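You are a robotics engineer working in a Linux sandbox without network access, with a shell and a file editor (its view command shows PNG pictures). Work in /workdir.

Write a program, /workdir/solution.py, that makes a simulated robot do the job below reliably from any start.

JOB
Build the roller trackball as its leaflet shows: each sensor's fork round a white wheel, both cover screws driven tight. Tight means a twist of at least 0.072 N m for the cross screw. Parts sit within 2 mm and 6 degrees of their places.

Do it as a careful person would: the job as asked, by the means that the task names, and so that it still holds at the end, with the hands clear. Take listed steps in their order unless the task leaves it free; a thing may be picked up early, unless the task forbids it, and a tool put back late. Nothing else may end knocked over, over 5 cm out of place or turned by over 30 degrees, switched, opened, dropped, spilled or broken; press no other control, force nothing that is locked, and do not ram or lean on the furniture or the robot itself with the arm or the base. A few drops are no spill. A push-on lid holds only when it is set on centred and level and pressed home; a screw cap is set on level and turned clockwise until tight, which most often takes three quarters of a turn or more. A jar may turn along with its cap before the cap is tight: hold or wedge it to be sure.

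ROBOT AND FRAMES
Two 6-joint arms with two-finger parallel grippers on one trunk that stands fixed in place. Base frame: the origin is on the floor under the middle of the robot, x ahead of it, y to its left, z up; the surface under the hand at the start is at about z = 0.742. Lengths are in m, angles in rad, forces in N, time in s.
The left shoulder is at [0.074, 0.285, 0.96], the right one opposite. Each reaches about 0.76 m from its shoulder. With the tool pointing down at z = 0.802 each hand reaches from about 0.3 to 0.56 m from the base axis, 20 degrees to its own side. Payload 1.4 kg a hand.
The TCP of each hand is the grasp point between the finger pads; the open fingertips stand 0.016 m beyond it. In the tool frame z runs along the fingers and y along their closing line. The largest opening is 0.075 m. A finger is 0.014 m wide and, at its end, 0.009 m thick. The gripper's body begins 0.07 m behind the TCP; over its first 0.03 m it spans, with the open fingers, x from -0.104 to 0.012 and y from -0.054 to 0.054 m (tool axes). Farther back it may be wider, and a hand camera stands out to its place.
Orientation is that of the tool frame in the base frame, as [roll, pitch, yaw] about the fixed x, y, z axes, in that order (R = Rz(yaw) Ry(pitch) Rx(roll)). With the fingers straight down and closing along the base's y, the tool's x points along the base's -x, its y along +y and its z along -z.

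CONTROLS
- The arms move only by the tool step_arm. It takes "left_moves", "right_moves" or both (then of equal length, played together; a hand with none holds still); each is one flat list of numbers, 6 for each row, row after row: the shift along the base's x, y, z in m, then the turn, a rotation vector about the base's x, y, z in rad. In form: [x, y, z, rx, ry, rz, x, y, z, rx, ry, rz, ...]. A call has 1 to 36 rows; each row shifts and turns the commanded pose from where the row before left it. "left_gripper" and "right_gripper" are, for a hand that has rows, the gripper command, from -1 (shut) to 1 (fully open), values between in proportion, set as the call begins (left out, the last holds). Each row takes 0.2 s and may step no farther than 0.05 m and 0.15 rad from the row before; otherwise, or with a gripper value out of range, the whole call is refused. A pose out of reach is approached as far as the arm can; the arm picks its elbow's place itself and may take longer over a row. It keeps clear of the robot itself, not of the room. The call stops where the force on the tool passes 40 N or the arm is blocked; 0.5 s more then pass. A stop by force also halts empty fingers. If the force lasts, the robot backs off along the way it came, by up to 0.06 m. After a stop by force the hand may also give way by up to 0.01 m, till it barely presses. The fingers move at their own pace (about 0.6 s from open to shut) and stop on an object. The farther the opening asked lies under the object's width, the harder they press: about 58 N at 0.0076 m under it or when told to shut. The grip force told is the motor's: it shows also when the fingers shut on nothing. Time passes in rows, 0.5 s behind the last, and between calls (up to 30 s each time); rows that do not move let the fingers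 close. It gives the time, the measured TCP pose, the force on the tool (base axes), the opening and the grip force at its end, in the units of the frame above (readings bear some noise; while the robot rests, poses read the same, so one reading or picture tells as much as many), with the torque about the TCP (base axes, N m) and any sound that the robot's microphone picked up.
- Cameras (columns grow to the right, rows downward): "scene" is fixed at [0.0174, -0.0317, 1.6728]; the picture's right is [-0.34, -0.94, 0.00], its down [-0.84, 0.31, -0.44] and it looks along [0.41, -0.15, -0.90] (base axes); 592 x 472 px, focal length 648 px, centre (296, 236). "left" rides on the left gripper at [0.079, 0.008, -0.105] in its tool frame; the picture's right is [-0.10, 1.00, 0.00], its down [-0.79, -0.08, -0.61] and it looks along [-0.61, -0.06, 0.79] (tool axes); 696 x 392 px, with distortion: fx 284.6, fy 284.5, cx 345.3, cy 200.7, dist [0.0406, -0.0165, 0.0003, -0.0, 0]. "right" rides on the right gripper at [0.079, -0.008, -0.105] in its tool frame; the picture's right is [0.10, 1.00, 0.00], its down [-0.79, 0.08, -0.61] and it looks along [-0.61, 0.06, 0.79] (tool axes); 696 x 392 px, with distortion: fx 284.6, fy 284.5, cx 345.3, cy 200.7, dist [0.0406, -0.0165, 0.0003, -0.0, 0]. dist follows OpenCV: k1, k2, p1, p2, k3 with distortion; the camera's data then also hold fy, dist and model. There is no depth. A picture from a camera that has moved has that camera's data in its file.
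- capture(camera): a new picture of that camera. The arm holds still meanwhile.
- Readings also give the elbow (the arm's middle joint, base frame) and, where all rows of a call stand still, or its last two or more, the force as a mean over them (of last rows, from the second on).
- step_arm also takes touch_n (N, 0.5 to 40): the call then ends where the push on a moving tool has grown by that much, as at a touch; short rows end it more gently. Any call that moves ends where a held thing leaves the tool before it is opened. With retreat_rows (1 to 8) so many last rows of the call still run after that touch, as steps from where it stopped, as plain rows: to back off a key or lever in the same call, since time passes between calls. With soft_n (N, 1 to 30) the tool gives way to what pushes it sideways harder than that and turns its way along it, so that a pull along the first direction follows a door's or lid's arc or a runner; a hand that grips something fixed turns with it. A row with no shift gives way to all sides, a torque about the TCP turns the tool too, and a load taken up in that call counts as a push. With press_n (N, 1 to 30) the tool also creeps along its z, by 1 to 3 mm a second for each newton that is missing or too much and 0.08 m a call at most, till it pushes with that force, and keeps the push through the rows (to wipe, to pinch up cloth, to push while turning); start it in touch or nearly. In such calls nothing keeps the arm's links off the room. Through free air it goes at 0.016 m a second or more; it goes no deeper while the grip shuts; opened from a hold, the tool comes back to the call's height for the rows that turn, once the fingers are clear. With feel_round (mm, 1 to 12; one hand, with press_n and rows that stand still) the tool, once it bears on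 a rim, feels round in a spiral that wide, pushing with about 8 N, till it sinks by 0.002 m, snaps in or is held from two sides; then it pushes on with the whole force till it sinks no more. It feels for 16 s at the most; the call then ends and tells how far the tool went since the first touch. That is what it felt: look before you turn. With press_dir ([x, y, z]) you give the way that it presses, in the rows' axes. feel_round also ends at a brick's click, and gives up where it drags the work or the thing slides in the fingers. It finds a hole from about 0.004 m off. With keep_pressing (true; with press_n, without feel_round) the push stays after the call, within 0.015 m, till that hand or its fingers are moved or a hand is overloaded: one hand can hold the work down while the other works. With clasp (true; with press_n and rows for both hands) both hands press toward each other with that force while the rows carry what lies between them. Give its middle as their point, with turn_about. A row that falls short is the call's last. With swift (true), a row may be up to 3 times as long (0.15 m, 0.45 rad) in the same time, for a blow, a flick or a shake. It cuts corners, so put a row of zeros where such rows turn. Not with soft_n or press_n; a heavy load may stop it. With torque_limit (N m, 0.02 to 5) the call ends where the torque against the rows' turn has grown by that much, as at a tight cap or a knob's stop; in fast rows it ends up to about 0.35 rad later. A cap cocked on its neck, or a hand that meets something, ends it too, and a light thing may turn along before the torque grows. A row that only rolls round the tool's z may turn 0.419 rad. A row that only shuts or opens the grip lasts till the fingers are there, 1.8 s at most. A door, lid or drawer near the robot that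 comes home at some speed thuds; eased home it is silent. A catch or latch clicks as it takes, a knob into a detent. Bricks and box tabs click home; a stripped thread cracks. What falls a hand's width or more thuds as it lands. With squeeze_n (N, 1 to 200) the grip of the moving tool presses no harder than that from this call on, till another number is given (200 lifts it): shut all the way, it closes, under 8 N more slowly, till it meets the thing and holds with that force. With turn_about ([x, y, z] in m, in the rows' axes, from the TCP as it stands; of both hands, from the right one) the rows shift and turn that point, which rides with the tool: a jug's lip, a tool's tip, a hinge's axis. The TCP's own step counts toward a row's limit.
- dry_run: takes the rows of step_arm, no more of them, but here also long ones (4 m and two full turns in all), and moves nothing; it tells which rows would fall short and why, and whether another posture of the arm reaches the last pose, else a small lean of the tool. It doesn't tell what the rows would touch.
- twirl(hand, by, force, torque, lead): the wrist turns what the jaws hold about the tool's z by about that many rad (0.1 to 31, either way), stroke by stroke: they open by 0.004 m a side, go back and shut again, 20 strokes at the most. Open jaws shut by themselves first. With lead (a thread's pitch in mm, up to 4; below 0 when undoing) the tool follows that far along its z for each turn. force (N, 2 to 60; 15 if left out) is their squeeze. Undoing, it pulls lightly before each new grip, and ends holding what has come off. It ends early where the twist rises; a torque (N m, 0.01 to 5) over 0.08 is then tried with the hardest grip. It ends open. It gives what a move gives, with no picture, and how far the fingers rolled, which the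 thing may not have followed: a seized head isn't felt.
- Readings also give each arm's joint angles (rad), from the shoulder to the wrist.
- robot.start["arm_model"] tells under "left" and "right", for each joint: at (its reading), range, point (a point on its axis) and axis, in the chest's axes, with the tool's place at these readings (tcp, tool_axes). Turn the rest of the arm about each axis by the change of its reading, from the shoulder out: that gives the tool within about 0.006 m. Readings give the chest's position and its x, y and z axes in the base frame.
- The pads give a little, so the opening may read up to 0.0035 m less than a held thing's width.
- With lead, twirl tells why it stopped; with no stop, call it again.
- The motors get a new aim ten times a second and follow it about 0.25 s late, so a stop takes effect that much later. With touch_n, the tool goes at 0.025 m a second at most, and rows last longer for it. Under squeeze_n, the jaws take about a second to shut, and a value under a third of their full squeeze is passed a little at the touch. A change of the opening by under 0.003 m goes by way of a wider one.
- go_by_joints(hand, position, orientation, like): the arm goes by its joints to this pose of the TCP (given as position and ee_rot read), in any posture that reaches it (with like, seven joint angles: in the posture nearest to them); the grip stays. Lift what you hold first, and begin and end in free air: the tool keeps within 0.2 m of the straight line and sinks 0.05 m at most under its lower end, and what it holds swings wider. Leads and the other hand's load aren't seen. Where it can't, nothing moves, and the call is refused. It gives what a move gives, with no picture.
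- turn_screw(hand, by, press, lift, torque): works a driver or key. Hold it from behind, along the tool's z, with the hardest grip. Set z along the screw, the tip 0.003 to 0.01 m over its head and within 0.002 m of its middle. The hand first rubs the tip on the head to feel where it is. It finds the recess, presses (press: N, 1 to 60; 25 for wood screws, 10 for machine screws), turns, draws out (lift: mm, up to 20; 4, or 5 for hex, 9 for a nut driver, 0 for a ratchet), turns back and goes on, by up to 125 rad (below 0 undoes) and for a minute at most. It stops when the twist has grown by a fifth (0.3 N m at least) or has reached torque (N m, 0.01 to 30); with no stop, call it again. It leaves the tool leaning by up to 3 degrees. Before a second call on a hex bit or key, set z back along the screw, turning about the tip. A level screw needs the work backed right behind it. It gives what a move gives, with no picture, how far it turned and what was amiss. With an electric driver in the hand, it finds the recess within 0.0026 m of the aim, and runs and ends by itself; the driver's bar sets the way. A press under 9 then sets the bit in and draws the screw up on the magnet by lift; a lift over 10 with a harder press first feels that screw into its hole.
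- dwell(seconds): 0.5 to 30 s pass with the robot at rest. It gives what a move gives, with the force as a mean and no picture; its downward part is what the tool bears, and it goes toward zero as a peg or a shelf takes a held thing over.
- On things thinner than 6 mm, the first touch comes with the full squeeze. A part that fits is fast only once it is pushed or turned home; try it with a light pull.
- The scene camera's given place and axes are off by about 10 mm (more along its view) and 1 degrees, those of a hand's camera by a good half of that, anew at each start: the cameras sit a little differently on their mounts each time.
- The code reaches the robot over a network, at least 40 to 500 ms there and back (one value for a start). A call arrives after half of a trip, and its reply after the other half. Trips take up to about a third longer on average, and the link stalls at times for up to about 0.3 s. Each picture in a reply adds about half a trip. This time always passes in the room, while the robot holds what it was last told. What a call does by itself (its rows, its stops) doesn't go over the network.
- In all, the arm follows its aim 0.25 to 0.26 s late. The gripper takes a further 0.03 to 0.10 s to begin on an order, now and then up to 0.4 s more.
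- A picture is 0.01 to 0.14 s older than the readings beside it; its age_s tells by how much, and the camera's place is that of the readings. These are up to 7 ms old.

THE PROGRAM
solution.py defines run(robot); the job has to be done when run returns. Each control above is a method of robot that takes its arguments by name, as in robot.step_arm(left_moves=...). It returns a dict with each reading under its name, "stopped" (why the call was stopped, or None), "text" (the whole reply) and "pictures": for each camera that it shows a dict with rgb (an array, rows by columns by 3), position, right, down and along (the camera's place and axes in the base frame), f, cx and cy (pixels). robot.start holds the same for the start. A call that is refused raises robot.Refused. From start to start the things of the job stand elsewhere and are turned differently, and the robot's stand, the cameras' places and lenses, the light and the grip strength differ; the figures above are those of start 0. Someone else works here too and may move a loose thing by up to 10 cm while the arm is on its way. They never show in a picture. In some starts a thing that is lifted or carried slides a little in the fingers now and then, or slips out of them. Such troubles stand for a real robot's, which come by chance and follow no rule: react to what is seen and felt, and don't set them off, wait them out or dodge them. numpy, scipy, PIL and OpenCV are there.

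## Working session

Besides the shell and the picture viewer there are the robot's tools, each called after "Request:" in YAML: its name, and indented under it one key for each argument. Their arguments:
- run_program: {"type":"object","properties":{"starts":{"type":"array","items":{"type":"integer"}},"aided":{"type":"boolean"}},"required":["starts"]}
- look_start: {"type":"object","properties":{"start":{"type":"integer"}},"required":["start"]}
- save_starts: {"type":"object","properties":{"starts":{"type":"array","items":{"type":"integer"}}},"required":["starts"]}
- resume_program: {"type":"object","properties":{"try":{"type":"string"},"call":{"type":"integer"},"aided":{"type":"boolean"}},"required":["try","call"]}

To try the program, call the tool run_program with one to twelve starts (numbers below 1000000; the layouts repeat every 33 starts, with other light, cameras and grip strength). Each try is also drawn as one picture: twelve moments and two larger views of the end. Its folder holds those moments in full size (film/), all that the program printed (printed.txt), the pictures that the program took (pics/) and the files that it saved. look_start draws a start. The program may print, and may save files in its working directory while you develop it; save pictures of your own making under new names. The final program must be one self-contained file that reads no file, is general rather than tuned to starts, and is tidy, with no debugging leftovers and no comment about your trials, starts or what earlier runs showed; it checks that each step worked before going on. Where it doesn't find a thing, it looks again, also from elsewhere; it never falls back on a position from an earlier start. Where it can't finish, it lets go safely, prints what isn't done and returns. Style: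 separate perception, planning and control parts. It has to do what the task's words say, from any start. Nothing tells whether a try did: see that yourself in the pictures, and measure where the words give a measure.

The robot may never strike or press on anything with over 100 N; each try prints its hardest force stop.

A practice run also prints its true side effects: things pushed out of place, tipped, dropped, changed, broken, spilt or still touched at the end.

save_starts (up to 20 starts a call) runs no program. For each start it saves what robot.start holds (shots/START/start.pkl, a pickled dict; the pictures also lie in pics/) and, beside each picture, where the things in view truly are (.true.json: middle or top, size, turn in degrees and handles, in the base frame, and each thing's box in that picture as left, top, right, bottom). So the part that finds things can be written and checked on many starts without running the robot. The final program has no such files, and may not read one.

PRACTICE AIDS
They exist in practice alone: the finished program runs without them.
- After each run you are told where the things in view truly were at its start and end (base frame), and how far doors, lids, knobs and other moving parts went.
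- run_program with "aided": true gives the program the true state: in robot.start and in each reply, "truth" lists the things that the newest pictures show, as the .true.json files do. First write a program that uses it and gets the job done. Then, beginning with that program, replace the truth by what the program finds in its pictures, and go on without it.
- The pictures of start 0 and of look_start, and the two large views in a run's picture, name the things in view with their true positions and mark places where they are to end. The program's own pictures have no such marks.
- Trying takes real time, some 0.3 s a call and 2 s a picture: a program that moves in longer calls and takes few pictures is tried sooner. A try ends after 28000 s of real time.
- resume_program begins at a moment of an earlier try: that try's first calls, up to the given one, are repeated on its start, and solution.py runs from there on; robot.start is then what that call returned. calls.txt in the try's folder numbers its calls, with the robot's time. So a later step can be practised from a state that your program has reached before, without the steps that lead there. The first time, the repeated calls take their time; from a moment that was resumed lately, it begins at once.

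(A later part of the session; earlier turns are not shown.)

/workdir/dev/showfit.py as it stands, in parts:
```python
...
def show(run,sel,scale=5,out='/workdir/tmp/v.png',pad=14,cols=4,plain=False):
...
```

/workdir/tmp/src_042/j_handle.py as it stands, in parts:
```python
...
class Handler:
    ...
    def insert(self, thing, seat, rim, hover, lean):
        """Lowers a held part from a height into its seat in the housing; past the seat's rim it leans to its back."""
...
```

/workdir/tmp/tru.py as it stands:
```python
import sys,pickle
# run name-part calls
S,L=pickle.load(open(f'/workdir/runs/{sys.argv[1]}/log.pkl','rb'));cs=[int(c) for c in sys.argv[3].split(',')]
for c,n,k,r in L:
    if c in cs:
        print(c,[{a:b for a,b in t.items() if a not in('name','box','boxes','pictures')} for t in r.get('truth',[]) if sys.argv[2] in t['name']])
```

```bash
cd /workdir && cat src/d_match.py
```

```text
# ======================================================================================
# Perception
# ======================================================================================

class Picture:
    """A hand camera's picture, with its colours scaled so that the table has its usual tint."""

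    def __init__(self, data, gain=np.ones(3)):
        self.rgb = data["rgb"].astype(np.float32) / 255 * np.float32(gain)
        self.focal = np.array([data["f"], data.get("fy", data["f"])])
        self.centre = np.array([data["cx"], data["cy"]])
        self.distortion = np.array(data.get("dist", np.zeros(5)), float)
        self.height, self.width = self.rgb.shape[:2]
        self.softened = {}

    def rebalance(self, gain):
        self.rgb, self.softened = self.rgb * np.float32(gain), {}

    def project(self, points):
        """Pixels of points that are given in the camera's frame."""
        x, y = np.moveaxis(points[..., :2] / np.maximum(points[..., 2:], 1e-3), -1, 0)
        k1, k2, p1, p2, k3 = self.distortion
        r2 = np.minimum(x * x + y * y, 3.0)
        scale = 1 + r2 * (k1 + r2 * (k2 + r2 * k3))
        bent = np.stack([x * scale + 2 * p1 * x * y + p2 * (r2 + 2 * x * x),
                         y * scale + 2 * p2 * x * y + p1 * (r2 + 2 * y * y)], -1)
        return bent * self.focal + self.centre

    def rays(self, pixels):
        """Unit rays, in the camera's frame, through pixels."""
        pixels = np.asarray(pixels, float).reshape(-1, 2)
        rays = np.c_[(pixels - self.centre) / self.focal, np.ones(len(pixels))]
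        for _ in range(4):
            rays[:, :2] += (pixels - self.project(rays)) / self.focal
        return unit(rays)

    def holds(self, pixels, margin=3):
        return ((pixels > margin) & (pixels < [self.width - 1 - margin, self.height - 1 - margin])).all(-1)

    def sample(self, pixels, blur=0.0):
        """Colours at a two-dimensional array of pixels."""
        if blur not in self.softened:
            self.softened[blur] = cv2.GaussianBlur(self.rgb, (0, 0), blur) if blur else self.rgb
        return cv2.remap(self.softened[blur], pixels.astype(np.float32), None, cv2.INTER_LINEAR,
                         borderMode=cv2.BORDER_REPLICATE)


def cast_into(bodies, rays, up):
    """Depth and expected colour along camera rays; bodies are (shape, pose in the camera's frame)."""
    depth = np.full(len(rays), np.inf)
    colour = np.tile(COLOURS["table"], (len(rays), 1))
    for shape, frame in bodies:
        reach, piece, normal = shape.cast(inverse(frame)[:3, 3], rays @ frame[:3, :3])
        hit = reach < depth
        light = 0.55 + 0.45 * np.clip(normal[hit] @ (up @ frame[:3, :3]), 0, 1)
        depth[hit] = reach[hit]
        colour[hit] = np.array([COLOURS[name] for name in shape.materials])[piece[hit]] * light[:, None]
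    return depth, colour


class Edges:
    """The edges that a shape should show in a picture, with the change of colour across each."""

    def __init__(self, picture, shape, frame, others, up):
        self.picture = picture
        index = shape.outline(inverse(frame)[:3, 3])
        points = apply(frame, shape.points[index])
        tangents = shape.tangents[index] @ frame[:3, :3].T
        sideways = np.cross(tangents, unit(points))
        keep = (points[:, 2] > 0.02) & picture.holds(picture.project(points)) & (np.linalg.norm(sideways, axis=1) > 0.2)
        index, points, tangents, sideways = index[keep], points[keep], tangents[keep], unit(sideways[keep])
        rays, count = unit(points), len(points)
        aside = sideways * 0.7 / picture.focal[0]
        depth, colour = cast_into([(shape, frame)] + list(others),
                                  unit(np.vstack([rays, rays - aside, rays + aside])), up)
        before, after = colour[count:2 * count], colour[2 * count:]
        change = (after - before) / (0.25 + (after + before).mean(1, keepdims=True) / 2)
        change = change + 1.0 * (change - change.mean(1, keepdims=True))
        shiny = np.isnan(change[:, 0])
        depth = depth.reshape(3, count) - np.linalg.norm(points, axis=1)
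        stepped = np.abs(np.minimum(depth[1], 1) - np.minimum(depth[2], 1)) > 1.5 * MM
        plain = np.isnan(before[:, 0]) != np.isnan(after[:, 0])
        keep = (depth[0] > -0.15 * MM) & np.where(shiny, stepped | plain, np.linalg.norm(change, axis=1) > 0.42)
        self.index, self.shiny = index[keep], shiny[keep]
        self.change = unit(np.where(shiny[:, None], 1.0, change)[keep])
        self.points = shape.points[self.index]
        self.pixels = picture.project(points[keep])
        along = unit(picture.project(points[keep] + 1e-4 * tangents[keep]) - self.pixels)
        self.normals = np.c_[-along[:, 1], along[:, 0]]
        flip = ((picture.project(points[keep] + 1e-4 * sideways[keep]) - self.pixels) * self.normals).sum(1) < 0
        self.normals[flip] *= -1

    def response(self, reach, blur):
        """How well the picture shows each edge, at offsets along its normal."""
        offsets = np.arange(-reach - 1, reach + 1.01, 0.5)
        line = self.pixels[:, None] + offsets[None, :, None] * self.normals[:, None]
        along = self.normals[:, None, ::-1] * [1, -1]
        profile = sum(self.picture.sample(line + k * along, blur) for k in (-0.9, 0, 0.9)) / 3
        slope = (profile[:, 2:] - profile[:, :-2]) * (1 + blur) / (0.25 + profile.mean((1, 2)))[:, None, None]
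        response = np.einsum("nkc,nc->nk", slope, self.change)
        response[self.shiny] = np.linalg.norm(slope[self.shiny], axis=2)
        return offsets[1:-1], response

    def search(self, reach, blur):
        """Finds each edge's nearest strong match: sets its offset (pixels) and its weight."""
        offsets, response = self.response(reach, blur)
        left, middle, right = response[:, :-2], response[:, 1:-1], response[:, 2:]
        merit = np.where((middle >= left) & (middle > right), np.clip(middle, 0, 0.6), 0)
        best = (merit * np.exp(-0.5 * (offsets[1:-1] / (0.7 * reach)) ** 2)).argmax(1)
        rows = np.arange(len(best))
        left, middle, right = left[rows, best], middle[rows, best], right[rows, best]
        self.offsets = offsets[1:-1][best] + np.clip(0.25 * (right - left) / np.maximum(2 * middle - left - right, 1e-6), -0.5, 0.5)
        self.weights = np.clip((merit[rows, best] - 0.04) / 0.16, 0, 1)
        self.targets = self.pixels + self.offsets[:, None] * self.normals

    def best_shift(self, reach):
        """The shift of the whole outline, in pixels, at which the picture agrees with it most."""
        offsets, response = self.response(int(1.42 * reach) + 1, 1.0)
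        response = np.clip(response, -0.1, 0.3)
        grid = np.array(list(itertools.product(np.arange(-reach, reach + 0.1), repeat=2)))
        column = np.rint((self.normals @ grid.T - offsets[0]) * 2).astype(int)
        merit = np.take_along_axis(response, column, 1).sum(0)
        return grid[(merit * (1 - 0.1 * (grid ** 2).sum(1) / reach ** 2)).argmax()]

    def misfit(self, frame):
        """Residuals (pixels) at a pose, and their derivatives by a step in the shape's own frame."""
        points = apply(frame, self.points)
        residuals = ((self.picture.project(points) - self.targets) * self.normals).sum(1)
        scaled = self.normals * self.picture.focal / points[:, 2:]
        gradient = np.c_[scaled, -(scaled * points[:, :2]).sum(1) / points[:, 2]] @ frame[:3, :3]
        return residuals, np.c_[gradient, np.cross(self.points, gradient)]


class Fit:
    """A shape's pose in a camera's frame, how sure it is, and what share of its edges was found."""

    def __init__(self, frame, information=np.zeros((6, 6)), share=0.0, count=0):
        self.frame, self.information, self.share, self.count = frame, information, share, count


def fit_shape(picture, shape, guess, spread, others=(), up=None, reach=6, start=None):
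    """Refines a guessed pose; spread is its uncertainty (six values or a covariance, own frame)."""
    up = guess[:3, 2] if up is None else up
    prior = np.linalg.inv(np.diag(np.square(spread)) if np.ndim(spread) == 1 else spread)
    frame, swell = guess if start is None else start, 0.0
    for stage, (width, blur) in enumerate([(4, 1.0) if reach else (2, 0.6), (2.5, 0.6), (1.5, 0.0), (1.5, 0.0)]):
        edges = Edges(picture, shape, frame, others, up)
        if len(edges.index) < 8:
            return Fit(guess)
        slid = np.zeros(len(edges.index))
        if stage == 0 and reach > 2:
            slide = edges.best_shift(reach)
            edges.pixels, slid = edges.pixels + slide, edges.normals @ slide
        edges.search(width, blur)
        polarity = np.where(edges.shiny, 0, edges.change.sum(1) / np.sqrt(3))
        noise = 0.25 * np.sqrt(1 + len(edges.index) / 25) * (1 + blur)
        for iteration in range(5):
            residuals, slopes = edges.misfit(frame)
            residuals = residuals + swell * polarity
            judged = residuals + slid if iteration == 0 else residuals
            weights = edges.weights / (1 + (judged / (0.3 * width)) ** 2) ** 2 / noise ** 2
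            slopes = np.c_[slopes, polarity]
            normal = slopes.T @ (slopes * weights[:, None])
            pull = slopes.T @ (residuals * weights) + np.r_[prior @ step_of(inverse(guess) @ frame), swell * 25]
            normal[6, 6] += 25
            information = normal[:6, :6] - np.outer(normal[6, :6], normal[6, :6]) / normal[6, 6]
            normal[:6, :6] += prior
            step = -np.linalg.solve(normal, pull)
            frame, swell = frame @ nudge(step), swell + step[6]
    found = edges.weights * (np.abs(residuals) < 0.8)
    return Fit(frame, information, found.mean() / shape.clarity, found.sum())


def refit(picture, shape, guess, spread, others, up, reach, start=None):
    """Fits once with a wide search and, where that was wide, again from its result."""
    fit = fit_shape(picture, shape, guess, spread, others, up, reach, start)
    return fit_shape(picture, shape, guess, spread, others, up, 3, fit.frame) if reach > 4 else fit
```

```bash
cd /workdir && sed -n 305,332p runs/047_start166/trace.txt | cut -c1-220; echo; sed -n 300,318p runs/047_start177/trace.txt | cut -c1-220; echo; sed -n 300,345p runs/047_start173/trace.txt | cut -c1-220
```

```text
  #221 obs rest ok 0.64 n406 [0.3 0.3 0.0 0.0 -0.0 -0.1]
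  #221 obs housing ok 0.55 n538 [-0.0 -0.1 0.0 -0.0 0.0 -0.0]
  #222 obs cover ok 0.74 n427 [-0.5 0.1 -0.2 0.0 0.0 -0.0]
  #222 obs rest ok 0.71 n623 [0.1 0.1 0.4 0.0 0.0 -0.0]
  #222 obs housing ok 0.65 n831 [-0.0 0.2 0.0 -0.0 -0.0 -0.0]
  seats sensor 2: 0.55 n115 | 0.60 n108 | 0.76 n104 | 0.76 n105
  #224 l move24 err [-0.8 -1.1 0.4 -0.0 0.1 0.0] at [249.2 418.9 980.4]
  #226 r move11 err [0.5 1.0 0.2 0.3 -0.1 -0.2] at [ 279.1 -143.   841.5]
  #227 obs screwdriver FAIL 0.42 n146 [-1.5 -0.1 1.7 0.1 0.3 -0.0]
  #227 obs housing ok 0.52 n576 [-0.6 -1.3 -0.3 -0.1 0.1 0.2]
  seats sensor 1 sensor 2 encoder roller 1 encoder roller 2 idler roller: 0.42 n146 | 0.52 n576 | 0.47 n99 | 0.59 n104 | 0.55 n111 | 0.59 n113 | 0.58 n123 | 0.54 n125 | 0.42 n62 | 0.53 n97
!! #227 fit the sensors: the encoder roller 2 is not where it was expected
   in fit_sensors > check_seats
  #229 r move14 err [0.9 0.1 0.1 -0.0 0.1 -0.1] at [ 281.8 -141.8  821.2]
  #230 obs housing FAIL 0.48 n485 [-0.5 -1.9 -0.1 -0.3 0.1 0.1]
  #230 obs rest ok 0.82 n506 [-2.2 -1.2 -0.9 -0.3 0.2 0.1]
  #230 obs screwdriver FAIL 0.51 n147 [-0.2 -0.3 0.2 -0.0 0.0 0.0]
  #230 identify [ 280.9 -131.5  762. ] encoder roller 2 x1 0.75 - e0.39 [281.4 -130.7 758.0 6.2 -3.1 146.7] | 0.73 - e0.47 [283.1 -131.2 762.0 -0.3 -1.2 144.3]
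  #230 obs encoder roller 2 ok 0.38 n75 [0.3 -0.5 -0.8 -0.3 -0.8 0.4]
  #232 r move12 err [1.0 0.4 1.1 0.1 -0.2 0.3] at [ 261.  -339.6  981.1]
  #234 l move24 err [0.4 1.6 0.5 0.2 -0.0 -0.0] at [ 276.1 -120.8  821.6]
  #235 obs housing FAIL 0.47 n632 [0.5 0.2 0.3 0.0 -0.1 -0.1]
  #235 obs cover FAIL 0.51 n200 [-0.9 -0.7 1.0 -0.2 0.0 -0.1]
  #235 obs rest ok 0.84 n554 [1.0 0.5 -0.0 0.1 -0.0 -0.2]
  #235 identify [ 276.6 -127.1  757.8] encoder roller 2 x2 0.78 - e0.65 [281.8 -128.1 763.2 2.4 0.5 145.8] | 0.75 - e0.63 [281.4 -127.2 764.4 3.1 0.7 145.6]
  #235 obs encoder roller 2 ok 0.48 n111 [-1.1 0.3 1.2 -1.0 2.9 -1.9]
!! #235 fit the sensors: there is no room or reach to move the encoder roller 2
   in fit_sensors > fit_all > fit_one_of > regrip > feasible

  #214 obs rest ok 0.79 n678 [0.1 0.1 0.2 0.0 0.0 -0.0]
  #214 obs housing ok 0.71 n880 [-0.1 -0.2 0.0 0.0 -0.0 0.0]
  seats sensor 1: 1.08 n257 | 1.05 n247 | 0.96 n131 | 0.91 n124
  #216 l move25 err [1.2 0.5 1.6 0.1 -0.3 -0.3] at [251.2 420.5 981.6]
  #218 r move14 err [-0.6 0.3 1.2 0.1 -0.1 -0.3] at [ 279.  -103.   842.4]
  #219 obs rest ok 0.91 n651 [-1.3 0.1 0.2 0.0 0.2 0.1]
  #219 obs screwdriver ok 0.77 n172 [-0.5 -0.1 0.7 0.1 0.1 0.1]
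  #219 obs housing ok 0.64 n673 [-0.0 -0.1 -0.0 0.0 -0.0 -0.0]
  seats sensor 1 sensor 2 encoder roller 1 encoder roller 2 idler roller: 0.77 n172 | 0.64 n673 | 0.77 n141 | 0.87 n188 | 0.73 n128 | 0.79 n132 | 0.68 n156 | 0.61 n144 | 0.51 n71 | 0.56 n105
!! #219 fit the sensors: the encoder roller 2 is not where it was expected
   in fit_sensors > check_seats
  #221 r move4 err [-1.4 0.1 -0.4 0.1 0.2 0.0] at [293.  -88.1 820.6]
  #222 obs housing ok 0.64 n607 [-0.0 -0.4 0.0 -0.1 -0.0 -0.0]
  #222 obs rest ok 0.87 n643 [-0.0 0.1 -0.2 -0.0 0.0 0.0]
  #222 obs screwdriver ok 0.69 n152 [-0.1 0.0 0.1 0.0 0.0 -0.0]
  #222 identify [285.3 -93.4 762. ] encoder roller 2 x1 0.92 - e0.69 [287.8 -92.3 760.8 -1.8 -0.3 135.7] | 0.88 - e0.55 [285.0 -93.3 758.4 9.5 -2.9 135.0]
  #222 obs encoder roller 2 ok 0.65 n89 [0.0 -0.0 -0.2 -0.1 0.6 -0.1]
  #224 r move14 err [-0.8 -0.8 0.5 -0.1 0.2 0.1] at [ 284.5 -104.6  821.6]
  #225 obs housing ok 0.72 n883 [-1.0 -1.6 0.7 -0.2 0.2 0.2]

  #213 held sensor 2 0.45 n67 | 0.45 n67 -> [2.8 -0.3 6.8 0.6 0.5 -0.1]
  #214 obs sensor 2 ok 0.35 n48 [0.1 -1.4 -1.6 0.1 -0.0 -0.3]
  #214 SIDE sensor 2 ok in tool [-1.1 0.1 1.8 0.0 0.1 0.3] vs housing [0.2 -1.3 -1.6 0.1 -0.0 -0.3]
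  #215 r move5 err [0.3 0.4 0.5 0.0 -0.0 0.1] at [ 320.4 -138.2  804.2]
  #216 obs screwdriver ok 0.66 n259 [0.2 -0.8 -0.5 -0.1 0.0 -0.1]
  #216 obs housing ok 0.51 n586 [0.1 -0.1 0.1 0.0 0.0 0.1]
  #217 obs cover ok 0.67 n257 [0.1 -0.0 -0.1 -0.0 -0.0 0.0]
  #217 obs screwdriver ok 0.68 n182 [0.1 0.1 -0.1 -0.0 0.0 0.0]
  #217 obs housing ok 0.56 n517 [-0.1 -0.1 0.1 0.0 -0.0 0.0]
  #216 held sensor 2 0.46 n72 | 0.50 n78
  #217 obs sensor 2 ok 0.36 n46 [-0.0 -0.1 -0.0 -0.0 0.0 -0.1]
  #217 SIDE sensor 2 ok in tool [-0.1 0.0 0.1 0.0 -0.0 0.1] vs housing [-0.0 -0.1 -0.1 -0.0 0.0 -0.1]
  #218 r move1 err [-0.1 0.4 0.1 -0.1 -0.1 0.2] at [ 320.5 -138.   804.4]
  #219 r move1 err [0.0 0.2 0.1 -0.0 -0.1 0.3] at [ 320.7 -138.1  804.5]
  #220 r move1 err [-0.0 0.2 -0.1 0.1 0.0 0.0] at [ 320.7 -138.   804.4]
  #221 r move1 err [0.4 0.2 0.0 0.1 -0.1 -0.1] at [ 320.8 -138.2  804.4]
  #222 r move10 err [0.5 -0.1 0.4 0.1 -0.0 0.0] at [ 319.3 -139.6  796.1]
  #223 r move4 err [-0.9 0.4 -0.4 -0.0 0.2 0.2] at [ 314.9 -140.5  796.7]
  #224 r move6 push err [1.0 -0.3 2.3 -0.0 0.0 -0.4] at [ 314.7 -141.2  791.1]
  release sensor 2 at [-44.7 -27.0 7.4 0.2 0.1 89.8]
  #225 jaws 0.023 -> 23.0 0.2N
  #226 r move9 err [-0.1 -0.5 -0.2 -0.1 0.2 -0.1] at [ 314.4 -141.2  825.9]
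  #227 obs screwdriver ok 0.63 n249 [0.2 0.5 0.4 0.0 -0.1 0.1]
  #227 obs housing ok 0.58 n671 [0.0 0.1 -0.1 0.0 0.0 -0.1]
  #228 obs cover ok 0.73 n401 [0.3 0.1 0.3 0.0 0.0 -0.0]
  #228 obs screwdriver ok 0.67 n179 [0.1 0.3 -0.1 -0.0 0.0 0.0]
  #228 obs housing ok 0.62 n589 [-0.3 -0.1 0.0 0.0 0.0 0.0]
  seats sensor 2: 0.44 n57 | 0.31 n21 | 0.28 n37 | 0.42 n54
  #230 l move22 err [0.2 1.1 1.4 0.2 -0.4 0.0] at [250.2 421.1 981.4]
  #232 r move12 err [0.7 0.0 0.4 0.1 -0.2 -0.1] at [358.6 -93.7 841.8]
  #233 obs screwdriver ok 0.70 n229 [-0.3 0.7 2.1 0.2 0.1 -0.1]
  #233 obs housing ok 0.62 n685 [0.5 0.3 -0.5 0.1 0.0 0.2]
  seats sensor 1 sensor 2 encoder roller 1 encoder roller 2 idler roller: 0.44 n57 | 0.31 n21 | 0.28 n37 | 0.42 n54 | 0.70 n229 | 0.62 n685 | 0.77 n124 | 0.74 n118 | 0.19 n17 | 0.17 n15
!! #233 fit the sensors: the sensor 2 is not where it was expected
   in fit_sensors > check_seats
  #235 r move6 err [1.0 0.0 -0.3 0.1 -0.3 0.2] at [ 330.5 -133.5  820.8]
  #236 obs housing ok 0.60 n675 [-0.3 -0.4 -0.9 -0.0 0.1 0.0]
  #236 obs screwdriver ok 0.64 n118 [-0.4 -0.1 0.4 0.1 0.1 0.1]
  #236 identify [ 320.5 -138.8  762. ] sensor 2 x1 0.63 - e0.50 [313.2 -146.4 764.4 4.6 1.0 -67.7] | 0.63 - e0.36 [319.2 -148.1 749.2 -1.2 -2.2 20.0]
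  #238 r move12 err [-0.2 0.0 -0.4 -0.1 0.1 0.2] at [ 252.8 -297.3  968.4]
  #241 r move6 err [0.2 -0.0 0.3 0.0 0.1 -0.1] at [ 333.3 -298.   970.6]
  #244 r move6 err [0.9 0.5 0.8 -0.1 0.1 0.1] at [ 413.4 -298.2  972.5]
  #247 r move11 err [0.9 -0.4 0.5 -0.1 0.1 0.0] at [413.9 -86.7 972.1]
  #250 r move6 err [-0.9 0.7 0.3 0.1 0.0 -0.2] at [332.5 -84.8 960.5]
  #253 r move6 err [-0.3 0.1 0.6 0.2 -0.5 -0.1] at [252.9 -84.8 969.4]
  #256 r move13 err [2.0 -0.3 0.4 -0.0 -0.2 -0.1] at [ 262.  -340.3  980.4]
```

```bash
cd /workdir && cat src/b_shapes.py
```

```text
COLOURS = {name: np.array(rgb, float) for name, rgb in dict(
    table=(.55, .65, .68), grey=(.33, .33, .35), white=(.85, .85, .82), green=(.1, .55, .22),
    black=(.06, .06, .06), finger=(.13, .13, .13), steel=(.62, .6, .56), seal=(.5, .08, .1),
    brass=(.8, .6, .15), blue=(.2, .4, .68), red=(.8, .08, .1), cream=(.92, .88, .78),
    ring=(.18, .18, .18), hollow=(.3, .36, .38), rubber=(.16, .14, .12), handle=(.15, .28, .62),
    zinc=(.3, .28, .26), chrome=(np.nan, np.nan, np.nan)).items()}


def cradle(floor, drop, material):
    """The pair of bearing seats that carries a roller along x."""
    side = [wall(7.95, 10.48, (-16.4, -12.0), floor, 18.95 - drop, (1.05, 1.3), material)]
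    seat = [box((12.0, 16.4), (-7.95, 7.95), (floor, 10.3 - drop), material),
            wall(16.57, 18.9, (-7.04, 7.04), floor, 14.6 - drop, (0.8, 1.2), material)]
    seat += placed(side, yaw=90) + [(points * [1, -1, 1], material) for points, _ in placed(side, yaw=90)]
    return seat + placed(seat, yaw=180)


def housing_pieces():
    pieces = [box((-55, 55), (-55, 55), (0, 6.1), "grey")]
    socket = []
    for yaw, inner, half in ((0, 8.42, 7.9), (90, 5.38, 10.94), (180, 8.42, 7.9), (270, 5.38, 10.94)):
        pieces += placed([box((50.3, 56), (-56, 56), (0, 21.7), "grey"),
                          box((50.3, 53), (-53, 53), (21.7, 25.4), "grey")], yaw=yaw)
        top = 11.06 if yaw == 270 else 17.0
        socket += placed([wall(inner, inner + 2.52, (-half, half), 6.1, top, (0.9, 0.9), "green")], yaw=yaw)
    for at in SCREW_HOLES:
        pieces += [rod([(6.1, 7), (41, 7)], "grey", at=at), rod([(40, 3.1), (41.02, 3.1)], "black", at=at, sides=12)]
    half = placed(cradle(6.1, 0, "white"), 0, 24) + placed(socket, 27, 41)
    return pieces + half + mirrored(half) + placed(cradle(6.1, 0, "white"), 16.97, -16.97, yaw=45)


def rest_pieces():
    pieces = [box((-112, 112), (-52, 52), (0, 5), "blue")]
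    for x in REST_CRADLES:
        pieces += placed(cradle(5, 1.05, "blue"), x, -11.75, yaw=90)
    return pieces + [rod([(5, 6), (12, 6)], "blue", at=at) for at in REST_POSTS]


def roller_pieces(drum):
    pieces = [rod([(-12.15, 5.8), (12.15, 5.8)], drum, 0)]
    for way in (1, -1):
        pieces += [rod([(way * 12.15, 7.1), (way * 16.1, 7.1)], "steel", 0),
                   rod([(way * 12.12, 6.6), (way * 16.13, 6.6)], "seal", 0),
                   rod([(way * 14.0, 3.5), (way * 16.16, 3.5)], "steel", 0, sides=12)]
    return pieces


def cover_pieces():
    holes = [rod([(22, 2.9), (23.12, 2.9)], "black", at=at, sides=12) for at in SCREW_HOLES]
    return holes + [box((-56, 56), (-56, 56), (0, 23.1), "cream"), rod([(23.1, 28.9), (31.2, 28.9)], "ring", sides=32),
                    rod([(23.1, 22.5), (31.22, 22.5)], "hollow", sides=32)]


def ball_pieces():
    return [rod([(25.2 * np.sin(a), 25.2 * np.cos(a)) for a in np.linspace(-1.45, 1.45, 15)], "red", sides=28)]


def finger_pieces(opening):
    """Both fingers in the tool's frame, at an opening in mm."""
    tip = [(3.44, 0.05, 15.05), (-6.09, 0.05, 14.87), (5.38, 2.35, 16.05), (-6.09, 2.35, 13.87),
           (-18.61, -0.05, -0.12), (-16.61, 3.35, -0.12)]
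    knee = [(4.54, 2, -9.39), (4.24, 7.5, -9.39), (-27.1, 0.56, -9.39), (-19.1, 7.5, -9.39)]
    root = [(5, 3, -50), (-64.28, 3.23, -50), (5.7, 23.2, -50.3), (-52.3, 20, -50.3), (4, 26, -60),
            (-52.3, 23, -60), (4, 6, -58), (-64.28, 6, -58)]
    return [((np.array(points) + [0, opening / 2, 0]) * [1, way, 1], "finger")
            for way in (1, -1) for points in (tip + knee, knee + root)]


@functools.lru_cache(maxsize=None)
def jaws(opening):
    """The fingers and the palm, at an opening in mm."""
    return Shape(finger_pieces(opening) + [box((-104, 12), (-54, 54), (-100, -60), "finger")], 2)


SCREW_HOLES = ((41.05, -41.05), (-41.05, 41.05))
REST_CRADLES = (-92.55, -41.24, 9.88)
REST_POSTS = ((56.3, -39.85), (98.3, -39.85))
COVER_FOOT = 21.7
BALL_HEIGHT = 37.7

HOUSING = Shape(housing_pieces())
REST = Shape(rest_pieces())
COVER = Shape(cover_pieces())
BALL = Shape(ball_pieces(), 3, 0.5)
CLOSED = Shape([box((-56, 56), (-56, 56), (0, COVER_FOOT), "grey")] + placed(cover_pieces(), z=COVER_FOOT)
               + placed(ball_pieces(), z=BALL_HEIGHT))
IDLER = Shape(roller_pieces("brass"), 1)
ENCODER = Shape(roller_pieces("steel") + [rod([(16.1, 2.2), (26, 2.2)], "steel", 0, sides=12),
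                                          rod([(26, 10.15), (28, 10.15)], "white", 0, sides=24)], 1)
SENSOR = Shape([box((-7.8, 7.8), (-4.7, 2.75), (0, 27.1), "black"), box((-7.8, 7.8), (2.75, 4.7), (0, 27.6), "green"),
                box((-7, 7), (-4.7, 2.75), (27.1, 27.8), "green"), box((2.4, 6.2), (-11, -4.7), (8, 16.5), "black"),
                box((-6.2, -2.4), (-11, -4.7), (8, 16.5), "black")], 1, 0.8)
SCREW = Shape([rod([(-4, 4.4), (-0.8, 4.4), (0, 3.9)], "zinc"), rod([(-20, 2.5), (-4, 2.5)], "zinc")], 0.8, 0.7)
DRIVER = Shape([rod([(102, 0.8), (97.9, 3.05), (86.2, 3.05)], "rubber", 0, sides=10),
                rod([(86.2, 3.05), (-0.7, 3.05)], "chrome", 0, sides=10),
                rod([(-0.7, 7.2), (-1.9, 11.2), (-6.9, 13.35), (-19.3, 11.9)], "handle", 0),
                rod([(-19.3, 11.9), (-24.7, 12.7)], "handle", 0),
                rod([(-24.7, 12.7), (-42, 15.9), (-56, 16.2), (-85.6, 16.3)], "rubber", 0),
                rod([(-85.6, 16.3), (-95, 15.9), (-100.2, 11), (-101.5, 8.6)], "handle", 0)], 2)


def spot(x, y, z, yaw=0.0):
    """A level pose from millimetres and degrees."""
    return flat(x * MM, y * MM, yaw * DEG, z * MM)


# Where the parts wait on the blue rest, and where they belong in the housing.
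ROLLER_RESTS = [spot(x, -11.75, 17.2, 90) for x in REST_CRADLES]
SCREW_RESTS = [spot(x, y, 25.5) for x, y in REST_POSTS]
BALL_REST = spot(78.3, 24.2, 32.6)
ENCODER_SEATS = [spot(0, 24, 17.8), spot(-24, 0, 17.8, -90)]
IDLER_SEAT = spot(16.97, -16.97, 17.8, 45)
SENSOR_SEATS = [spot(27, 41, 6.1), spot(-41, -27, 6.1, 90)]
BALL_SEAT = spot(0, 0, BALL_HEIGHT)
COVER_SEAT = spot(0, 0, COVER_FOOT)
SCREW_SEATS = [spot(*hole, 53) for hole in SCREW_HOLES]
DRIVER_TIP = np.array([102 * MM, 0, 0])


def resting(shape, matrix):
    """The pose of a shape that is turned in some way, with its middle over the origin and its lowest point level with it."""
    corners = shape.corners @ matrix[:3, :3].T
    return pose(-np.r_[(corners.min(0) + corners.max(0))[:2] / 2, corners[:, 2].min()], matrix[:3, :3])


# The ways in which the parts can lie, the usual way first: turns about x and y, and the range of yaws that differ.
RESTINGS = {shape: [(resting(shape, turn(x * DEG, y * DEG)), yaws) for x, y, yaws in turns] for shape, turns in {
    SENSOR: [(0, 0, 360), (-90, 0, 360), (90, 0, 360), (0, 90, 360), (0, -90, 360)], ENCODER: [(0, -4, 360)], IDLER: [(0, 0, 180)],
    SCREW: [(0, 83, 360)], BALL: [(0, 0, 1)], COVER: [(0, 0, 90), (10, 0, 360)]}.items()}
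LYING_DRIVER = spot(0, 0, 14) @ turn(y=4 * DEG)

LOADED_REST = Shape(rest_pieces() + [(apply(frame, points * MM) / MM, material) for shape, frame in zip(
    (ENCODER, ENCODER, IDLER), ROLLER_RESTS) for points, material in shape.pieces])


LARGE = (HOUSING, CLOSED, COVER, REST, LOADED_REST, DRIVER)
```

```bash
cd /workdir && sed -n 282,301p runs/047_start173/trace.txt | cut -c1-200; python tmp/tru.py 047_start173 sensor 202,206,209,213,214,216,217,227,228,233; python - <<'E'
import sys;sys.path.insert(0,'dev')
from showfit import *
show('047_start173',[('sensor 2',213),('sensor 2',214),('sensor 2',216),('sensor 2',217)],plain=True)
E
```

```text
  #198 l move16 err [0.3 -1.1 -0.1 -0.3 0.1 -0.1] at [250.3 418.9 979.9]
  #201 r move27 err [-0.1 -0.0 1.0 0.1 0.0 0.1] at [ 425.6 -222.3  810.3]
  #202 obs cover ok 0.68 n230 [1.1 0.7 -0.7 0.3 -0.2 -0.3]
  #202 obs rest ok 0.88 n449 [0.1 0.6 0.4 0.1 -0.2 0.2]
  #202 obs sensor 2 ok 0.88 n163 [-0.5 0.5 0.0 -0.0 0.0 0.3]
  #203 r move10 err [0.7 -0.5 -0.1 -0.1 -0.0 -0.2] at [ 425.5 -222.8  774.3]
  #204 obs sensor 2 ok 0.85 n155 [-0.7 0.0 0.0 -0.0 0.1 0.0]
  #205 r move1 err [0.0 0.3 -0.1 0.0 -0.0 -0.2] at [ 425.  -222.   774.1]
  #206 jaws 0 -> 15.0 55.4N
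  #207 r move9 err [-1.1 0.5 0.5 -0.1 0.3 0.1] at [ 423.9 -221.1  809.6]
  #208 held sensor 2 0.70 n103 | 0.73 n108 -> [0.3 0.0 0.3 -0.0 -0.4 0.1]
  #210 r move12 err [-0.6 0.4 -0.8 0.0 0.1 -0.1] at [ 317.4 -139.   815.2]
  #212 l move22 err [-0.2 -0.3 -0.0 -0.2 0.1 -0.0] at [382.8  33.2 800.4]
  #213 obs screwdriver ok 0.61 n221 [-0.4 0.9 0.7 0.1 -0.1 0.1]
  #213 obs housing ok 0.53 n624 [0.1 -0.0 -0.2 0.1 -0.0 -0.0]
  #214 obs cover ok 0.72 n334 [2.1 -1.0 -0.1 -0.0 -0.3 -0.1]
  #214 obs screwdriver ok 0.69 n185 [0.4 0.4 -0.2 -0.1 0.0 -0.0]
  #214 obs housing ok 0.57 n559 [-0.2 -0.3 0.1 0.0 0.0 -0.0]
  #213 held sensor 2 0.45 n67 | 0.45 n67 -> [2.8 -0.3 6.8 0.6 0.5 -0.1]
  #214 obs sensor 2 ok 0.35 n48 [0.1 -1.4 -1.6 0.1 -0.0 -0.3]
202 [{'centre': [0.425, -0.228, 0.756], 'size': [0.016, 0.016, 0.028], 'yaw': 44.0, 'tilt': 0, 'foot_top_z': [0.742, 0.77]}, {'centre': [0.356, -0.056, 0.762], 'size': [0.016, 0.016, 0.028], 'yaw': 20.0, 'tilt': 0, 'foot_top_z': [0.748, 0.776]}]
206 [{'centre': [0.425, -0.228, 0.756], 'size': [0.016, 0.016, 0.028], 'yaw': 44.0, 'tilt': 0, 'foot_top_z': [0.742, 0.77]}, {'centre': [0.356, -0.056, 0.762], 'size': [0.016, 0.016, 0.028], 'yaw': 20.0, 'tilt': 0, 'foot_top_z': [0.748, 0.776]}]
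209 [{'centre': [0.423, -0.228, 0.791], 'size': [0.016, 0.016, 0.028], 'yaw': 44.0, 'tilt': 0, 'foot_top_z': [0.777, 0.805]}, {'centre': [0.356, -0.056, 0.762], 'size': [0.016, 0.016, 0.028], 'yaw': 20.0, 'tilt': 0, 'foot_top_z': [0.748, 0.776]}]
213 [{'centre': [0.318, -0.141, 0.796], 'size': [0.016, 0.016, 0.028], 'yaw': 110.0, 'tilt': 1, 'foot_top_z': [0.782, 0.81]}, {'centre': [0.356, -0.056, 0.762], 'size': [0.016, 0.016, 0.028], 'yaw': 20.0, 'tilt': 0, 'foot_top_z': [0.748, 0.776]}]
214 [{'centre': [0.318, -0.141, 0.796], 'size': [0.016, 0.016, 0.028], 'yaw': 110.0, 'tilt': 1, 'foot_top_z': [0.782, 0.81]}, {'centre': [0.356, -0.056, 0.762], 'size': [0.016, 0.016, 0.028], 'yaw': 20.0, 'tilt': 0, 'foot_top_z': [0.748, 0.776]}]
216 [{'centre': [0.322, -0.137, 0.786], 'size': [0.016, 0.016, 0.028], 'yaw': 111.0, 'tilt': 1, 'foot_top_z': [0.772, 0.8]}, {'centre': [0.356, -0.056, 0.762], 'size': [0.016, 0.016, 0.028], 'yaw': 20.0, 'tilt': 0, 'foot_top_z': [0.748, 0.776]}]
217 [{'centre': [0.322, -0.137, 0.786], 'size': [0.016, 0.016, 0.028], 'yaw': 111.0, 'tilt': 1, 'foot_top_z': [0.772, 0.8]}, {'centre': [0.356, -0.056, 0.762], 'size': [0.016, 0.016, 0.028], 'yaw': 20.0, 'tilt': 0, 'foot_top_z': [0.748, 0.776]}]
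227 [{'centre': [0.322, -0.138, 0.766], 'size': [0.016, 0.016, 0.028], 'yaw': 112.0, 'tilt': 43, 'foot_top_z': [0.75, 0.782]}, {'centre': [0.356, -0.056, 0.762], 'size': [0.016, 0.016, 0.028], 'yaw': 20.0, 'tilt': 0, 'foot_top_z': [0.748, 0.776]}]
228 [{'centre': [0.322, -0.138, 0.766], 'size': [0.016, 0.016, 0.028], 'yaw': 112.0, 'tilt': 43, 'foot_top_z': [0.75, 0.782]}, {'centre': [0.356, -0.056, 0.762], 'size': [0.016, 0.016, 0.028], 'yaw': 20.0, 'tilt': 0, 'foot_top_z': [0.748, 0.776]}]
233 [{'centre': [0.322, -0.138, 0.766], 'size': [0.016, 0.016, 0.028], 'yaw': 112.0, 'tilt': 43, 'foot_top_z': [0.75, 0.782]}, {'centre': [0.356, -0.056, 0.762], 'size': [0.016, 0.016, 0.028], 'yaw': 20.0, 'tilt': 0, 'foot_top_z': [0.748, 0.776]}]
```

View /workdir/tmp/v.png

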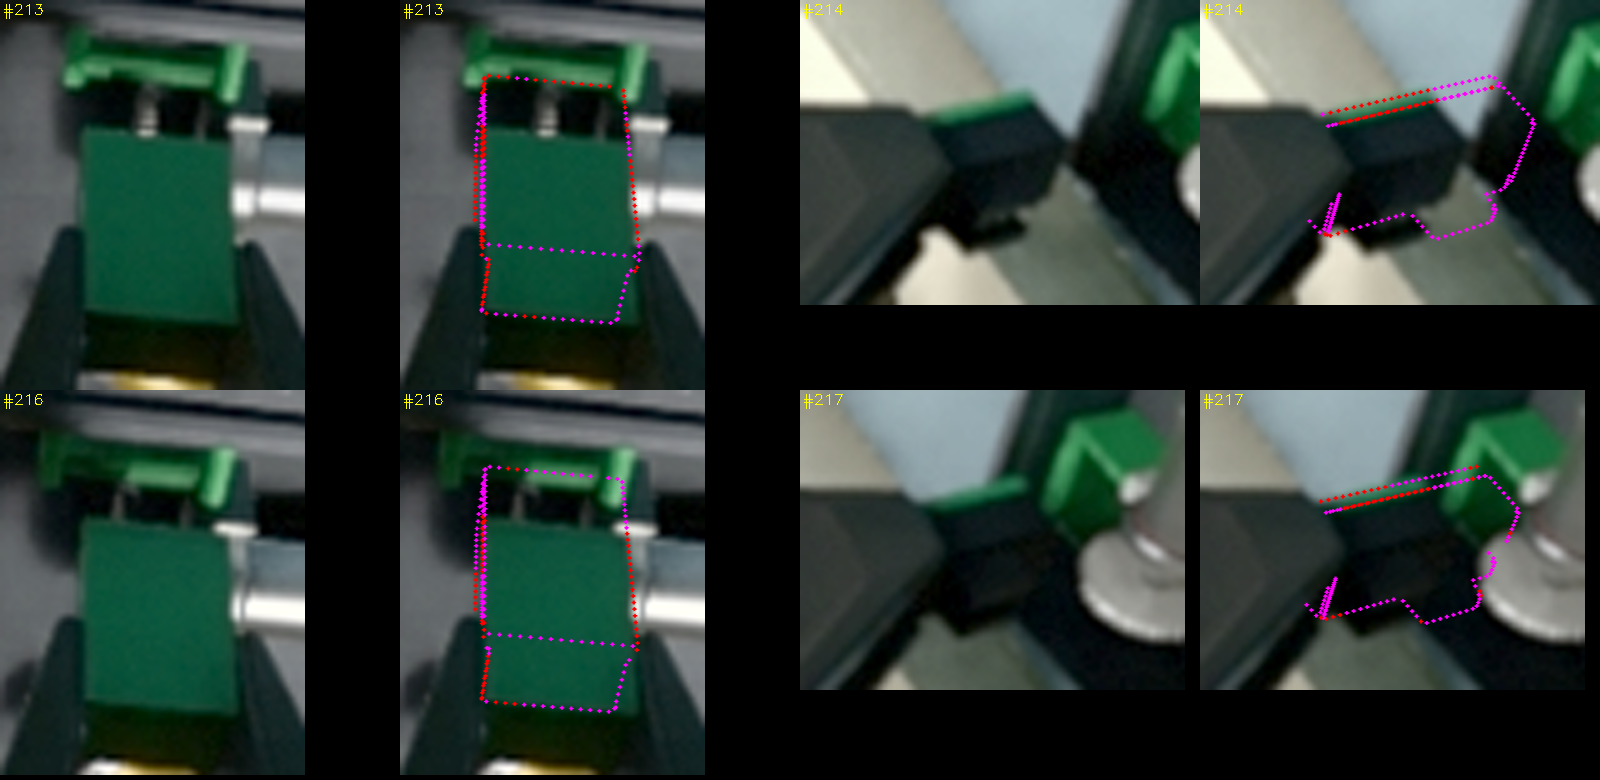

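```bash
cd /workdir && sed -n 716,760p runs/047_start170/trace.txt | cut -c1-180; tail -30 runs/047_start170/trace.txt | cut -c1-180; python tmp/tru.py 047_start170 screwdriver 531,535,538,541,542,546
```

```text
  #527 obs screwdriver FAIL 0.48 n157 [-1.4 -1.7 -1.6 -0.3 0.2 0.0]
  #527 obs housing ok 0.69 n451 [-0.6 1.1 0.1 0.1 0.0 0.2]
  #528 obs housing ok 0.73 n732 [0.3 -0.2 -0.1 -0.0 -0.0 -0.1]
  seats screw 1: 0.97 n43 | 0.96 n42 | 0.51 n17 | 0.45 n14
== 8 drive the screws tight (call 528, t 1177, real 2443)
  take screwdriver left tool z [-0.05, 0.02, -1.0] x [-0.93, 0.36, 0.06]
  #530 r move14 err [-1.2 0.2 -1.1 -0.4 0.5 0.3] at [ 258.8 -339.8  978.9]
  #532 l move24 err [0.9 0.7 -0.2 -0.1 -0.0 0.1] at [314.7  84.1 797.7]
  #533 obs housing ok 0.62 n362 [-1.8 -0.1 -0.1 -0.1 0.2 -0.4]
  #533 obs screwdriver ok 0.70 n262 [-0.6 0.4 0.2 0.0 -0.0 0.1]
  #534 l move9 err [-0.4 0.2 0.7 -0.2 0.1 0.1] at [313.1  83.9 763.6]
  #535 obs screwdriver ok 0.57 n171 [-0.4 -0.4 0.2 0.0 0.0 -0.2]
  #536 jaws 0 -> 25.4 53.7N
  #537 l move9 err [0.9 -0.7 -0.5 -0.0 -0.1 0.0] at [314.5  83.2 798.1]
  #538 held screwdriver 0.54 n149 | 0.55 n149 -> [-0.1 -0.0 -0.2 -0.0 -0.1 0.4]
  #540 l move17 err [-0.4 -0.3 0.5 0.0 -0.1 -0.0] at [390.1  59.1 915.9]
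  #541 held screwdriver 0.70 n189 | 0.69 n186
  #543 r move25 err [-0.8 -1.4 -0.9 -0.1 0.4 0.2] at [308.9 -37.5 953.1]
  #544 obs screwdriver ok 0.37 n142 [-3.9 0.1 -1.1 0.0 -0.0 0.9]
  #545 r move12 err [-1.6 -0.3 1.3 0.3 0.0 0.2] at [344.   -3.2 938.8]
  #546 obs screwdriver FAIL 0.30 n114 [1.0 1.4 0.2 -0.1 -0.0 0.2]
  #547 r move10 err [-0.3 -0.3 1.1 -0.1 -0.2 0.3] at [309.8 -40.8 957. ]
!! #547 drive the screws tight: the right hand does not see the screwdriver where it is offered
   in drive_screws > pass_over
  #549 r move25 err [1.3 0.4 -1.0 -0.2 0.2 0.2] at [ 261.3 -339.6  979. ]
  #551 l move3 err [0.4 0.0 1.2 -0.1 -0.3 0.1] at [390.9  59.5 916.6]
  #552 held screwdriver 0.66 n181 | 0.69 n186
  #554 r move25 err [-1.3 -0.5 1.0 -0.0 0.2 -0.0] at [309.3 -36.4 955.6]
  #555 obs screwdriver ok 0.37 n136 [-3.9 -4.8 -1.3 0.1 -0.7 -1.0]
  #556 r move12 err [-0.7 0.3 0.6 0.2 0.1 0.3] at [346.3  -2.8 936.5]
  #557 obs screwdriver FAIL 0.30 n112 [0.6 0.9 0.7 -0.0 0.0 0.2]
  #558 r move11 err [-0.3 -0.3 -0.8 -0.0 -0.1 0.3] at [310.1 -40.6 952.6]
!! #558 drive the screws tight: the right hand does not see the screwdriver where it is offered
   in drive_screws > pass_over
  #560 r move26 err [-0.6 0.4 -1.2 -0.2 0.4 0.2] at [ 259.3 -339.6  978.8]
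  #562 l move3 err [0.6 0.5 0.1 -0.1 -0.0 0.0] at [391.1  59.9 915.5]
  #563 held screwdriver 0.66 n179 | 0.67 n180
  #565 r move25 err [-1.2 -0.4 -0.6 0.0 0.0 0.1] at [309.6 -35.7 953.3]
  #566 obs screwdriver ok 0.36 n138 [-2.8 -2.3 -2.6 0.1 0.1 0.2]
  #567 r move12 err [-0.5 0.0 1.2 0.3 -0.1 0.2] at [347.4  -1.7 937.3]
  #568 obs screwdriver FAIL 0.24 n94 [0.1 1.8 2.1 -0.0 -0.2 0.3]
  #569 r move11 err [0.6 -1.4 -0.6 -0.3 0.2 0.1] at [312.6 -40.5 954. ]
!! #569 drive the screws tight: the right hand does not see the screwdriver where it is offered
   in drive_screws > pass_over
  #571 l move23 err [-0.1 0.4 0.9 0.2 -0.1 0.1] at [249.9 420.4 980.9]
   in drive_screws > pass_over
  #630 l move23 err [-0.4 0.1 0.0 0.2 0.1 0.1] at [249.6 420.1 980. ]
  #632 r move25 err [1.7 0.4 -0.3 -0.2 -0.3 -0.0] at [ 261.7 -339.6  979.7]
  #634 l move23 err [0.9 0.5 -0.0 0.0 -0.1 0.1] at [391.3  59.9 915.4]
  #635 held screwdriver 0.67 n181 | 0.68 n184
  #637 r move25 err [-0.1 -0.8 -2.3 -0.5 0.4 0.1] at [310.9 -36.3 951.2]
  #638 obs screwdriver ok 0.35 n133 [-3.9 -0.0 -0.3 -0.0 -0.1 0.8]
  #639 r move12 err [-0.2 0.6 2.0 0.1 -0.1 0.1] at [346.5  -1.3 938.9]
  #640 obs screwdriver FAIL 0.28 n108 [0.7 0.4 -1.1 0.0 0.1 0.1]
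  #641 r move11 err [0.9 -0.9 -2.0 -0.1 0.3 -0.1] at [312.  -40.5 953.3]
!! #641 drive the screws tight: the right hand does not see the screwdriver where it is offered
   in drive_screws > pass_over
  #643 l move23 err [0.5 -0.1 -0.4 0.1 0.1 0.2] at [250.5 419.9 979.6]
  #645 r move25 err [-0.0 -0.2 0.1 -0.1 0.0 -0.0] at [ 260.  -340.2  980.1]
  #647 l move23 err [-0.2 0.2 -1.4 0.1 0.2 0.1] at [390.2  59.6 914. ]
  #648 held screwdriver 0.64 n175 | 0.69 n185
  #650 r move25 err [-1.1 0.1 -0.5 -0.1 0.4 0.2] at [309.1 -35.7 952. ]
  #651 obs screwdriver ok 0.40 n153 [-2.5 -0.9 -0.9 -0.0 0.2 0.7]
  #652 r move12 err [-0.2 0.7 2.1 0.3 -0.1 0.2] at [346.7  -0.6 937.5]
  #653 obs screwdriver FAIL 0.32 n121 [-0.0 0.4 -0.5 -0.0 0.1 0.1]
  #654 r move11 err [-0.9 -0.7 -1.7 0.0 0.3 0.3] at [310.5 -39.6 952.6]
!! #654 drive the screws tight: the right hand does not see the screwdriver where it is offered
   in drive_screws > pass_over
  #656 r move25 err [0.6 -0.2 -1.2 -0.1 0.1 0.1] at [ 260.6 -340.2  978.8]
Traceback (most recent call last):
  File "/workdir/dev/harness.py", line 141, in run
    job.give_up();raise RuntimeError('gave up')
                  ^^^^^^^^^^^^^^^^^^^^^^^^^^^^^
RuntimeError: gave up

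531 [{'centre': [0.33, 0.074, 0.757], 'size': [0.204, 0.034, 0.031], 'yaw': -22.0, 'tilt': 0, 'foot_top_z': [0.742, 0.773], 'handles': [[0.278, 0.095, 0.757]]}]
535 [{'centre': [0.33, 0.074, 0.757], 'size': [0.204, 0.034, 0.031], 'yaw': -22.0, 'tilt': 0, 'foot_top_z': [0.742, 0.773], 'handles': [[0.278, 0.095, 0.757]]}]
538 [{'centre': [0.331, 0.074, 0.792], 'size': [0.204, 0.034, 0.031], 'yaw': -22.0, 'tilt': 0, 'foot_top_z': [0.776, 0.807], 'handles': [[0.279, 0.094, 0.791]]}]
541 [{'centre': [0.395, 0.065, 0.906], 'size': [0.204, 0.034, 0.031], 'yaw': 60.0, 'tilt': 30, 'foot_top_z': [0.848, 0.964], 'handles': [[0.37, 0.02, 0.927]]}]
542 [{'centre': [0.395, 0.065, 0.906], 'size': [0.204, 0.034, 0.031], 'yaw': 60.0, 'tilt': 30, 'foot_top_z': [0.848, 0.964], 'handles': [[0.37, 0.02, 0.927]]}]
546 [{'centre': [0.395, 0.065, 0.906], 'size': [0.204, 0.034, 0.031], 'yaw': 60.0, 'tilt': 30, 'foot_top_z': [0.848, 0.964], 'handles': [[0.37, 0.02, 0.927]]}]
```

```bash
cd /workdir && python - <<'E'
import sys;sys.path.insert(0,'dev')
from showfit import *
show('047_start170',[('screwdriver',544),('screwdriver',546)],plain=True)
E
for r in runs/04[567]_*; do grep -A60 '^== 8' $r/trace.txt | grep -A7 'l move.* at \[3[89][0-9].* 9[01][0-9]' | grep 'obs screwdriver' | head -3 | awk -v r=$r '{printf "%s %s %s | ", $4,$5,$6} END{print r}'; done | grep ok
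```

```text
ok 0.57 n222 | ok 0.54 n213 | ok 0.54 n192 | runs/046_start145
ok 0.60 n233 | ok 0.53 n199 | ok 0.55 n189 | runs/046_start147
ok 0.48 n169 | ok 0.51 n185 | ok 0.50 n176 | runs/046_start152
ok 0.50 n204 | ok 0.46 n185 | ok 0.48 n177 | runs/046_start158
ok 0.47 n187 | ok 0.50 n199 | ok 0.46 n170 | runs/046_start159
ok 0.36 n124 | ok 0.39 n142 | FAIL 0.29 n98 | runs/046_start162
ok 0.43 n139 | ok 0.39 n145 | FAIL 0.34 n120 | runs/046_start164
ok 0.58 n212 | ok 0.56 n224 | ok 0.53 n196 | runs/047_start167
ok 0.55 n206 | ok 0.51 n195 | ok 0.43 n156 | runs/047_start169
ok 0.37 n142 | FAIL 0.30 n114 | ok 0.37 n136 | runs/047_start170
ok 0.45 n163 | ok 0.37 n141 | FAIL 0.30 n108 | runs/047_start184
```

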